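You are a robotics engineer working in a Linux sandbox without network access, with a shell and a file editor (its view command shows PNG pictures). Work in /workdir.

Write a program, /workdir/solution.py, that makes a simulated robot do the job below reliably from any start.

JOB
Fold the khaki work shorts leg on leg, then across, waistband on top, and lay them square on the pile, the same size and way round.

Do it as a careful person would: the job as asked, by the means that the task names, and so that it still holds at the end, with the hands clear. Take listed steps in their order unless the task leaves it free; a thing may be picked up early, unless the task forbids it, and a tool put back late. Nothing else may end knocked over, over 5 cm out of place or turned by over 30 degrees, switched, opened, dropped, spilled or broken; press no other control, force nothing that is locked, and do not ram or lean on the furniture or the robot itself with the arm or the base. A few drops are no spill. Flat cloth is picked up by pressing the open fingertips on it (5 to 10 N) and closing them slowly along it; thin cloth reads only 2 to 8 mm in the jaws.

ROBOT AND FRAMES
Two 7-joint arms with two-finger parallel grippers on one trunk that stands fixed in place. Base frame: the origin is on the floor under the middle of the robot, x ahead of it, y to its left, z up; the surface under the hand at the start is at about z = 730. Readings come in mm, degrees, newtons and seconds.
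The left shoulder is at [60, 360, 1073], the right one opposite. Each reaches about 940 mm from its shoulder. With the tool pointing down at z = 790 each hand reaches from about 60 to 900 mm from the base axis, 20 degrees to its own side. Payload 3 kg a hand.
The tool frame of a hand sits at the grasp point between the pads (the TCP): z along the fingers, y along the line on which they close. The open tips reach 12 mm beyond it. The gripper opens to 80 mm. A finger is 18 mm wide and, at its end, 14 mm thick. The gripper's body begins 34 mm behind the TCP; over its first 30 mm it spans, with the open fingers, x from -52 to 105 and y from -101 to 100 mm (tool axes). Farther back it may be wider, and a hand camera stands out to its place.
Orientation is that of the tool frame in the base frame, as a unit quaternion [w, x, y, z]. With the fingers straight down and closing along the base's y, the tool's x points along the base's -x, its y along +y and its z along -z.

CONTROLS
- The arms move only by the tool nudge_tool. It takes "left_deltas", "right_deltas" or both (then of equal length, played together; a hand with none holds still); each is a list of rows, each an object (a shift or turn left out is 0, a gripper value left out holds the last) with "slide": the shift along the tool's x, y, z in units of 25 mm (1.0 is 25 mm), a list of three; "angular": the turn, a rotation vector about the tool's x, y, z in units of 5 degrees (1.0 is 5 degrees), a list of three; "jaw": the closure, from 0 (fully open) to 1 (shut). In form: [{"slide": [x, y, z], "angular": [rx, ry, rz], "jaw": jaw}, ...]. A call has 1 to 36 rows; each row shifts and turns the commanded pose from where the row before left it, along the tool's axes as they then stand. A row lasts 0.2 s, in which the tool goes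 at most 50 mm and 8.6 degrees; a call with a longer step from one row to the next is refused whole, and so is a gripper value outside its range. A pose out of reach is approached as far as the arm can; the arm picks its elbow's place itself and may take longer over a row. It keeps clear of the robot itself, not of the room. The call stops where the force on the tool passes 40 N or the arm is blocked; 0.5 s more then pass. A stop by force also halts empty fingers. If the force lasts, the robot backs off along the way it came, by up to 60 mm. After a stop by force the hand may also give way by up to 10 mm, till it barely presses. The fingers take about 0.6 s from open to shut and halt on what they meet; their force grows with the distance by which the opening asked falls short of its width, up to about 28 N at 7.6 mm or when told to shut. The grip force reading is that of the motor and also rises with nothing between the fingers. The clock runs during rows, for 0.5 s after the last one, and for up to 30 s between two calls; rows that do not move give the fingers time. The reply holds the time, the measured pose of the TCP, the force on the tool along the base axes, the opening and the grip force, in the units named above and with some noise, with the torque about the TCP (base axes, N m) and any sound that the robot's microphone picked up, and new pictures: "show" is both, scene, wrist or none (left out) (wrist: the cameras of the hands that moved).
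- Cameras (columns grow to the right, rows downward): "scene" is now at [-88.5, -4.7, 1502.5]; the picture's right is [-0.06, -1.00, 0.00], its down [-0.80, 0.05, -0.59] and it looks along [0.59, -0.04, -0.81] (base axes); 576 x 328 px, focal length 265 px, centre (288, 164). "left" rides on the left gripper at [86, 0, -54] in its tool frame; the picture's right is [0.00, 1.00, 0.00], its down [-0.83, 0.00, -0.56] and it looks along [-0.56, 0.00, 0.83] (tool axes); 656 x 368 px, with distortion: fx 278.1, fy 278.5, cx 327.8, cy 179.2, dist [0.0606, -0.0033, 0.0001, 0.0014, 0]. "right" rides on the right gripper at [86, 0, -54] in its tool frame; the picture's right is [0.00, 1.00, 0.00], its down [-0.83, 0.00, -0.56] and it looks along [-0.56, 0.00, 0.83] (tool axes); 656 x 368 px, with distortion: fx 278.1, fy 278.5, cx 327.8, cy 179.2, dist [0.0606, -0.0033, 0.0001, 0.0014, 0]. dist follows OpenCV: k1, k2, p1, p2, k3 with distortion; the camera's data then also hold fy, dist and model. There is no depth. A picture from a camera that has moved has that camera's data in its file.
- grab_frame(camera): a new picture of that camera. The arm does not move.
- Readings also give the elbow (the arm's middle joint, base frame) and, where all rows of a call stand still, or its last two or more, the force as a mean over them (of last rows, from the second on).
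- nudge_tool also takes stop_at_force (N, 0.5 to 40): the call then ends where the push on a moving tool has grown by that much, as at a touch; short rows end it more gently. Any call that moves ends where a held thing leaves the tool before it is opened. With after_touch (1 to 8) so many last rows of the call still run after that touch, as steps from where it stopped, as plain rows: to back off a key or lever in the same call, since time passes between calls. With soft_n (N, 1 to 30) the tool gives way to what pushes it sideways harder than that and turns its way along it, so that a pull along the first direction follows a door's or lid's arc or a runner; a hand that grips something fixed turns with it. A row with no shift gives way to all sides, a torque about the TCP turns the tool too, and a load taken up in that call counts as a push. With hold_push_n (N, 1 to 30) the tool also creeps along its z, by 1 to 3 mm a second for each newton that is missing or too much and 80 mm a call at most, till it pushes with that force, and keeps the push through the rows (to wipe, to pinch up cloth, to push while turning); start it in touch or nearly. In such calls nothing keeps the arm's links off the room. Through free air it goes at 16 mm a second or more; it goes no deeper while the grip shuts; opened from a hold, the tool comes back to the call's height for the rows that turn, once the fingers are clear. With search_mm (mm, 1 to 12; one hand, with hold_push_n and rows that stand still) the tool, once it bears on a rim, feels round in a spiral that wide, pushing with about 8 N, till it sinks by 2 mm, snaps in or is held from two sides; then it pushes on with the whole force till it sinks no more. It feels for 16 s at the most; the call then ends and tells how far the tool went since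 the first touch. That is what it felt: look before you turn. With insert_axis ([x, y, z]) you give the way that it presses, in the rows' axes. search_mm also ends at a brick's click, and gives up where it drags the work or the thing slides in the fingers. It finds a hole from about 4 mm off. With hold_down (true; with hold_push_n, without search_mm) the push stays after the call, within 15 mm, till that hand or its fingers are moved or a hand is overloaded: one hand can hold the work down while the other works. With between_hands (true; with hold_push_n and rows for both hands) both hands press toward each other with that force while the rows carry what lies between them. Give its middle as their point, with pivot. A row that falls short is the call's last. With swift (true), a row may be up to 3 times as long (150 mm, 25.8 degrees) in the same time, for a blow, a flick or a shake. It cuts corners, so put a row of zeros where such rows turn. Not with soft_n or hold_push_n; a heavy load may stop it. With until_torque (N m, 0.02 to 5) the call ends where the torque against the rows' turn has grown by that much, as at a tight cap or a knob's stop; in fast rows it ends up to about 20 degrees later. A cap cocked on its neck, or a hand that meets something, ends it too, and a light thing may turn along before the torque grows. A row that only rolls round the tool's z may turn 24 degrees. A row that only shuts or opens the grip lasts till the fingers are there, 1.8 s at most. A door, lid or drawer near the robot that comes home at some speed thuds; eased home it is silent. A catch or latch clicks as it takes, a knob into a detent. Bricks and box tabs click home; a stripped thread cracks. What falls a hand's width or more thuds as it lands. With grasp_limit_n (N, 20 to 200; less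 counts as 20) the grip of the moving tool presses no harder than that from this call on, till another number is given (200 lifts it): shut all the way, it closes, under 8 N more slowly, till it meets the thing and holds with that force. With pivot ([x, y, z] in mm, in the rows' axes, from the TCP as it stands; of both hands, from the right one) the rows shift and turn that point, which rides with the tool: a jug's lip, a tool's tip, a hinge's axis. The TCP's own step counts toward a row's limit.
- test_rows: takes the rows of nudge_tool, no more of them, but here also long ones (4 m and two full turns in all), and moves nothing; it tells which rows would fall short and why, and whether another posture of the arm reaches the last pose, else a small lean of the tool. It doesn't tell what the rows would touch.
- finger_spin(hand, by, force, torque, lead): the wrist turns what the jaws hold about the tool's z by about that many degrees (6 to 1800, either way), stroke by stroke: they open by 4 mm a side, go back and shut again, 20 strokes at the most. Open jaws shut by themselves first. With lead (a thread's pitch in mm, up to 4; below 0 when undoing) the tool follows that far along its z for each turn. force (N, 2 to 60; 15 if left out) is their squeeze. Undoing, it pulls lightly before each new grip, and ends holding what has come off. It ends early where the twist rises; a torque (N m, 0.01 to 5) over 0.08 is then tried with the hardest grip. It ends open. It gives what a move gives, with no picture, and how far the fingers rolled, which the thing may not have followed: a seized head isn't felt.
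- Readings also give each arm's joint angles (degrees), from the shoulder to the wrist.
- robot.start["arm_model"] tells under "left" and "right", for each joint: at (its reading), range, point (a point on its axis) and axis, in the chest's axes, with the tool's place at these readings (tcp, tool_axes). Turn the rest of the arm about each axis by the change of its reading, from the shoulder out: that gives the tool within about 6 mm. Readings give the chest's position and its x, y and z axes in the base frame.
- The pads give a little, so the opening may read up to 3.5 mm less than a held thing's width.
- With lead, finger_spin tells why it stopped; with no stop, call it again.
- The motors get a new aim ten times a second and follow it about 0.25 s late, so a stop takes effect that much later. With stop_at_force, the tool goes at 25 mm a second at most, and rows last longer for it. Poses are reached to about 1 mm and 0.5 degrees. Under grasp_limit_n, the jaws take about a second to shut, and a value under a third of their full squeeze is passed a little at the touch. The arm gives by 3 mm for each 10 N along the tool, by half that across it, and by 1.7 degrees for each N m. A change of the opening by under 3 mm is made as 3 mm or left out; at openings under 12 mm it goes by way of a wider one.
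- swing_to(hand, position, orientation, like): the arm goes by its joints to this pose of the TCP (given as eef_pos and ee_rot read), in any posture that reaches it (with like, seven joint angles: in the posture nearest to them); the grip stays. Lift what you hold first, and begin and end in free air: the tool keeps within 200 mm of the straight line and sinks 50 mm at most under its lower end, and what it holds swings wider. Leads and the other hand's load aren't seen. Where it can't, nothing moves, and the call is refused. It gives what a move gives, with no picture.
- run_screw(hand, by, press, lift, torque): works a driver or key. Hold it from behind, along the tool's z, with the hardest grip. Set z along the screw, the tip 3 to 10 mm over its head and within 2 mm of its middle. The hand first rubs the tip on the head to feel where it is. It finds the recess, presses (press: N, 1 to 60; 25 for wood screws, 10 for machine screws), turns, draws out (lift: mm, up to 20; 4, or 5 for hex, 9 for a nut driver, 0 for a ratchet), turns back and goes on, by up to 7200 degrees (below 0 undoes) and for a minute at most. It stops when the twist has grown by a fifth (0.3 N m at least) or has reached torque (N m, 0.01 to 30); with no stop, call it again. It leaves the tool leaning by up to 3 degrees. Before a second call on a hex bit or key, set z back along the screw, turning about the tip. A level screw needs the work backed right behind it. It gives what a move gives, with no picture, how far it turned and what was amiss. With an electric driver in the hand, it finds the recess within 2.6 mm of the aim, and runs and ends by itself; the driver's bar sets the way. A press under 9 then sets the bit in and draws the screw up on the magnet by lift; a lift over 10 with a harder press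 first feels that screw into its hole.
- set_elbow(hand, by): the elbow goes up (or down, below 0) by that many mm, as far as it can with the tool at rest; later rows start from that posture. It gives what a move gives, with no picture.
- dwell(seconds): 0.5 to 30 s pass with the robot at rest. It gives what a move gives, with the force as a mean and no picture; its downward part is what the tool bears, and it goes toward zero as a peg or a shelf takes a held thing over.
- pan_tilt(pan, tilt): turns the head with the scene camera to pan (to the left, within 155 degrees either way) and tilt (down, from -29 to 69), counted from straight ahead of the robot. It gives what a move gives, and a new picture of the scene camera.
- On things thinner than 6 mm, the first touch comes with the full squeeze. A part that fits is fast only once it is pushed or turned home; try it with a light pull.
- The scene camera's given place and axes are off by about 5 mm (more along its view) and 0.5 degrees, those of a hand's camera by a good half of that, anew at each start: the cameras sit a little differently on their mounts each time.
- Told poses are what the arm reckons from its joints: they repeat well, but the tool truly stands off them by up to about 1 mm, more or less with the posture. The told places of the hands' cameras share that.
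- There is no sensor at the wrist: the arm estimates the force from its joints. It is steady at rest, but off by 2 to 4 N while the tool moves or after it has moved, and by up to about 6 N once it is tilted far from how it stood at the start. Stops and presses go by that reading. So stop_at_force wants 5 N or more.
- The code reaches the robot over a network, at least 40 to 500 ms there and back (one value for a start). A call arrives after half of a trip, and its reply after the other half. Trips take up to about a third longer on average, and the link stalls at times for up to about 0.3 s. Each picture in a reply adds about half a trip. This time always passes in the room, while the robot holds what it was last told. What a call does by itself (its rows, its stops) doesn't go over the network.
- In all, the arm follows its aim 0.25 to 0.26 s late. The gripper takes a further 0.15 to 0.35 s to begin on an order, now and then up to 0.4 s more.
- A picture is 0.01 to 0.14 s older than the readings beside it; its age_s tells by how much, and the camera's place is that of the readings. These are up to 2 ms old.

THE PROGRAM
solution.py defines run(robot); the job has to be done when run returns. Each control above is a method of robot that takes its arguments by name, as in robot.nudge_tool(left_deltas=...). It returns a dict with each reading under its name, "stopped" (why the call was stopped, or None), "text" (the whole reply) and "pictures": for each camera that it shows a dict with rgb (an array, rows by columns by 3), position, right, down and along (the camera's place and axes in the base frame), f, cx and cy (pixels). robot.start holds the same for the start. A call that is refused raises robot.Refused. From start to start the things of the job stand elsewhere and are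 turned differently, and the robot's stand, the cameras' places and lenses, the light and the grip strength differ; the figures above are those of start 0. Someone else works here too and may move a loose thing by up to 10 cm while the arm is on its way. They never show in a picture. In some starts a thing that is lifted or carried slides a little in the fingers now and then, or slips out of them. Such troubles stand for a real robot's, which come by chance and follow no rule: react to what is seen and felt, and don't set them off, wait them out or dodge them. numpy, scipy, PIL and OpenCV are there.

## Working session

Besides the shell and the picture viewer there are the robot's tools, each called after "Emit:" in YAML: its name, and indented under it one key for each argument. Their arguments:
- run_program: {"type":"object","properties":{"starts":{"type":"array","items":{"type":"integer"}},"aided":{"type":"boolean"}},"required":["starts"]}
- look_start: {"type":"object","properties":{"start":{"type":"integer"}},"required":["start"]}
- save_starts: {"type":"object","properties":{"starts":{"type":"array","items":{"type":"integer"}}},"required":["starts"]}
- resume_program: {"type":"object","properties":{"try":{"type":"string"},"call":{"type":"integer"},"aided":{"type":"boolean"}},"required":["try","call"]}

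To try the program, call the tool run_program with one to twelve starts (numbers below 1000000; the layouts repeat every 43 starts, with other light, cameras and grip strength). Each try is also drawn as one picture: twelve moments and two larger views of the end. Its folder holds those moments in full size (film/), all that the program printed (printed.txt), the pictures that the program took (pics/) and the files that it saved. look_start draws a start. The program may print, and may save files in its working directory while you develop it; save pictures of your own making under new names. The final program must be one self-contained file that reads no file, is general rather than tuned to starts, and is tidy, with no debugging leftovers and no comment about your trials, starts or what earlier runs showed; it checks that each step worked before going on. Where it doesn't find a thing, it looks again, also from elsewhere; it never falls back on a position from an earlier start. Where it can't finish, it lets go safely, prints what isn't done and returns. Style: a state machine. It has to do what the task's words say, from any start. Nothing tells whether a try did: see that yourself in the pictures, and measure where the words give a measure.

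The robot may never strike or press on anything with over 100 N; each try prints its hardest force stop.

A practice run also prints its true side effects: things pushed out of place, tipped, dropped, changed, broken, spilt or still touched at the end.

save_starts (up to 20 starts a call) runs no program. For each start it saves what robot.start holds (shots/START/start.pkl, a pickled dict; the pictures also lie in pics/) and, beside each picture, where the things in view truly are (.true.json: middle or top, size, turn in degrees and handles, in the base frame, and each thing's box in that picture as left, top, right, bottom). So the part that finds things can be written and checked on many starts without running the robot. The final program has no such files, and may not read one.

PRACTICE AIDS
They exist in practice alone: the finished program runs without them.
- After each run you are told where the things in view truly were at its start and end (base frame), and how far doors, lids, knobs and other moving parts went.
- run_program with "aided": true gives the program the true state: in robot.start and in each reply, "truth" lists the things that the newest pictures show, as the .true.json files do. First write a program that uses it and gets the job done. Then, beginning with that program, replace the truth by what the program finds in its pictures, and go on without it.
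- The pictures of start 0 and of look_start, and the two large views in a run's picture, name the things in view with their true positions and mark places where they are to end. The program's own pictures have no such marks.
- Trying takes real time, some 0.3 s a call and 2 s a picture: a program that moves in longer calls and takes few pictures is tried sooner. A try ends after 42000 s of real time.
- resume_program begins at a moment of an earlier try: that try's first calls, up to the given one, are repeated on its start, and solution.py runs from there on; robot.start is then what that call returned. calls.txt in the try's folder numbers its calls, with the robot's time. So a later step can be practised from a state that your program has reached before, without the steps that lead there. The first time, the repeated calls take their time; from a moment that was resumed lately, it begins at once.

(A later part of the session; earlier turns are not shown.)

View /workdir/runs/095_start4321/film.png

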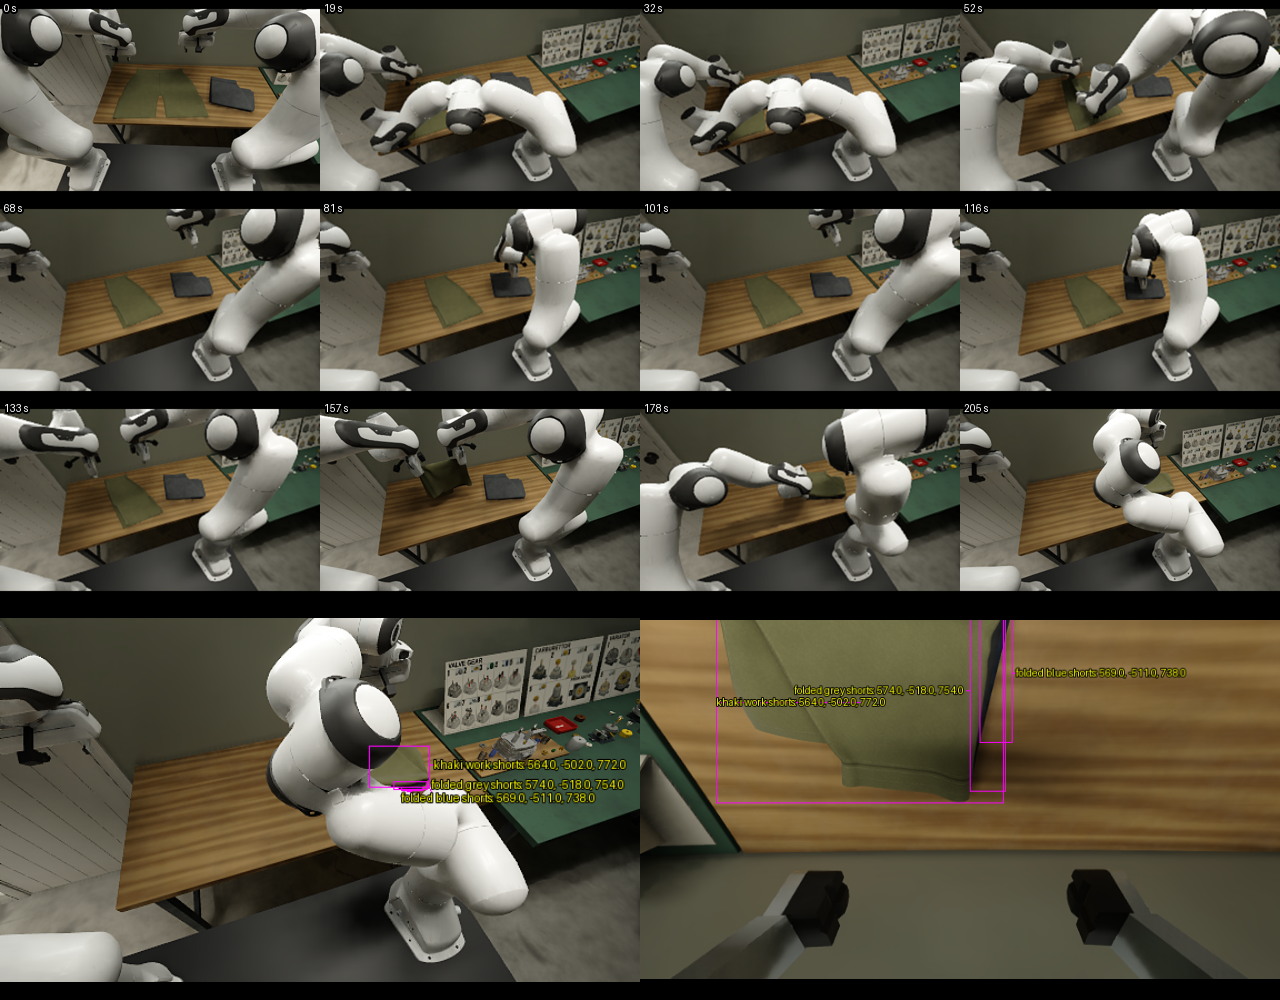

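```bash
cd /workdir && cmp solution.py runs/095_start4333/solution.py && cmp solution.py runs/093_start38/solution.py && echo "same file as tried"; grep -n "^import\|^from" solution.py; grep -c "truth\|open(\|np.load\|imread\|imwrite" solution.py; cat runs/09[345]_*/printed.txt | sort | uniq -c
```

```text
same file as tried
11:import contextlib
12:import math
14:import cv2
15:import numpy as np
16:from scipy.spatial.distance import cdist
17:from scipy.spatial.transform import Rotation
0
     30 Done.
```

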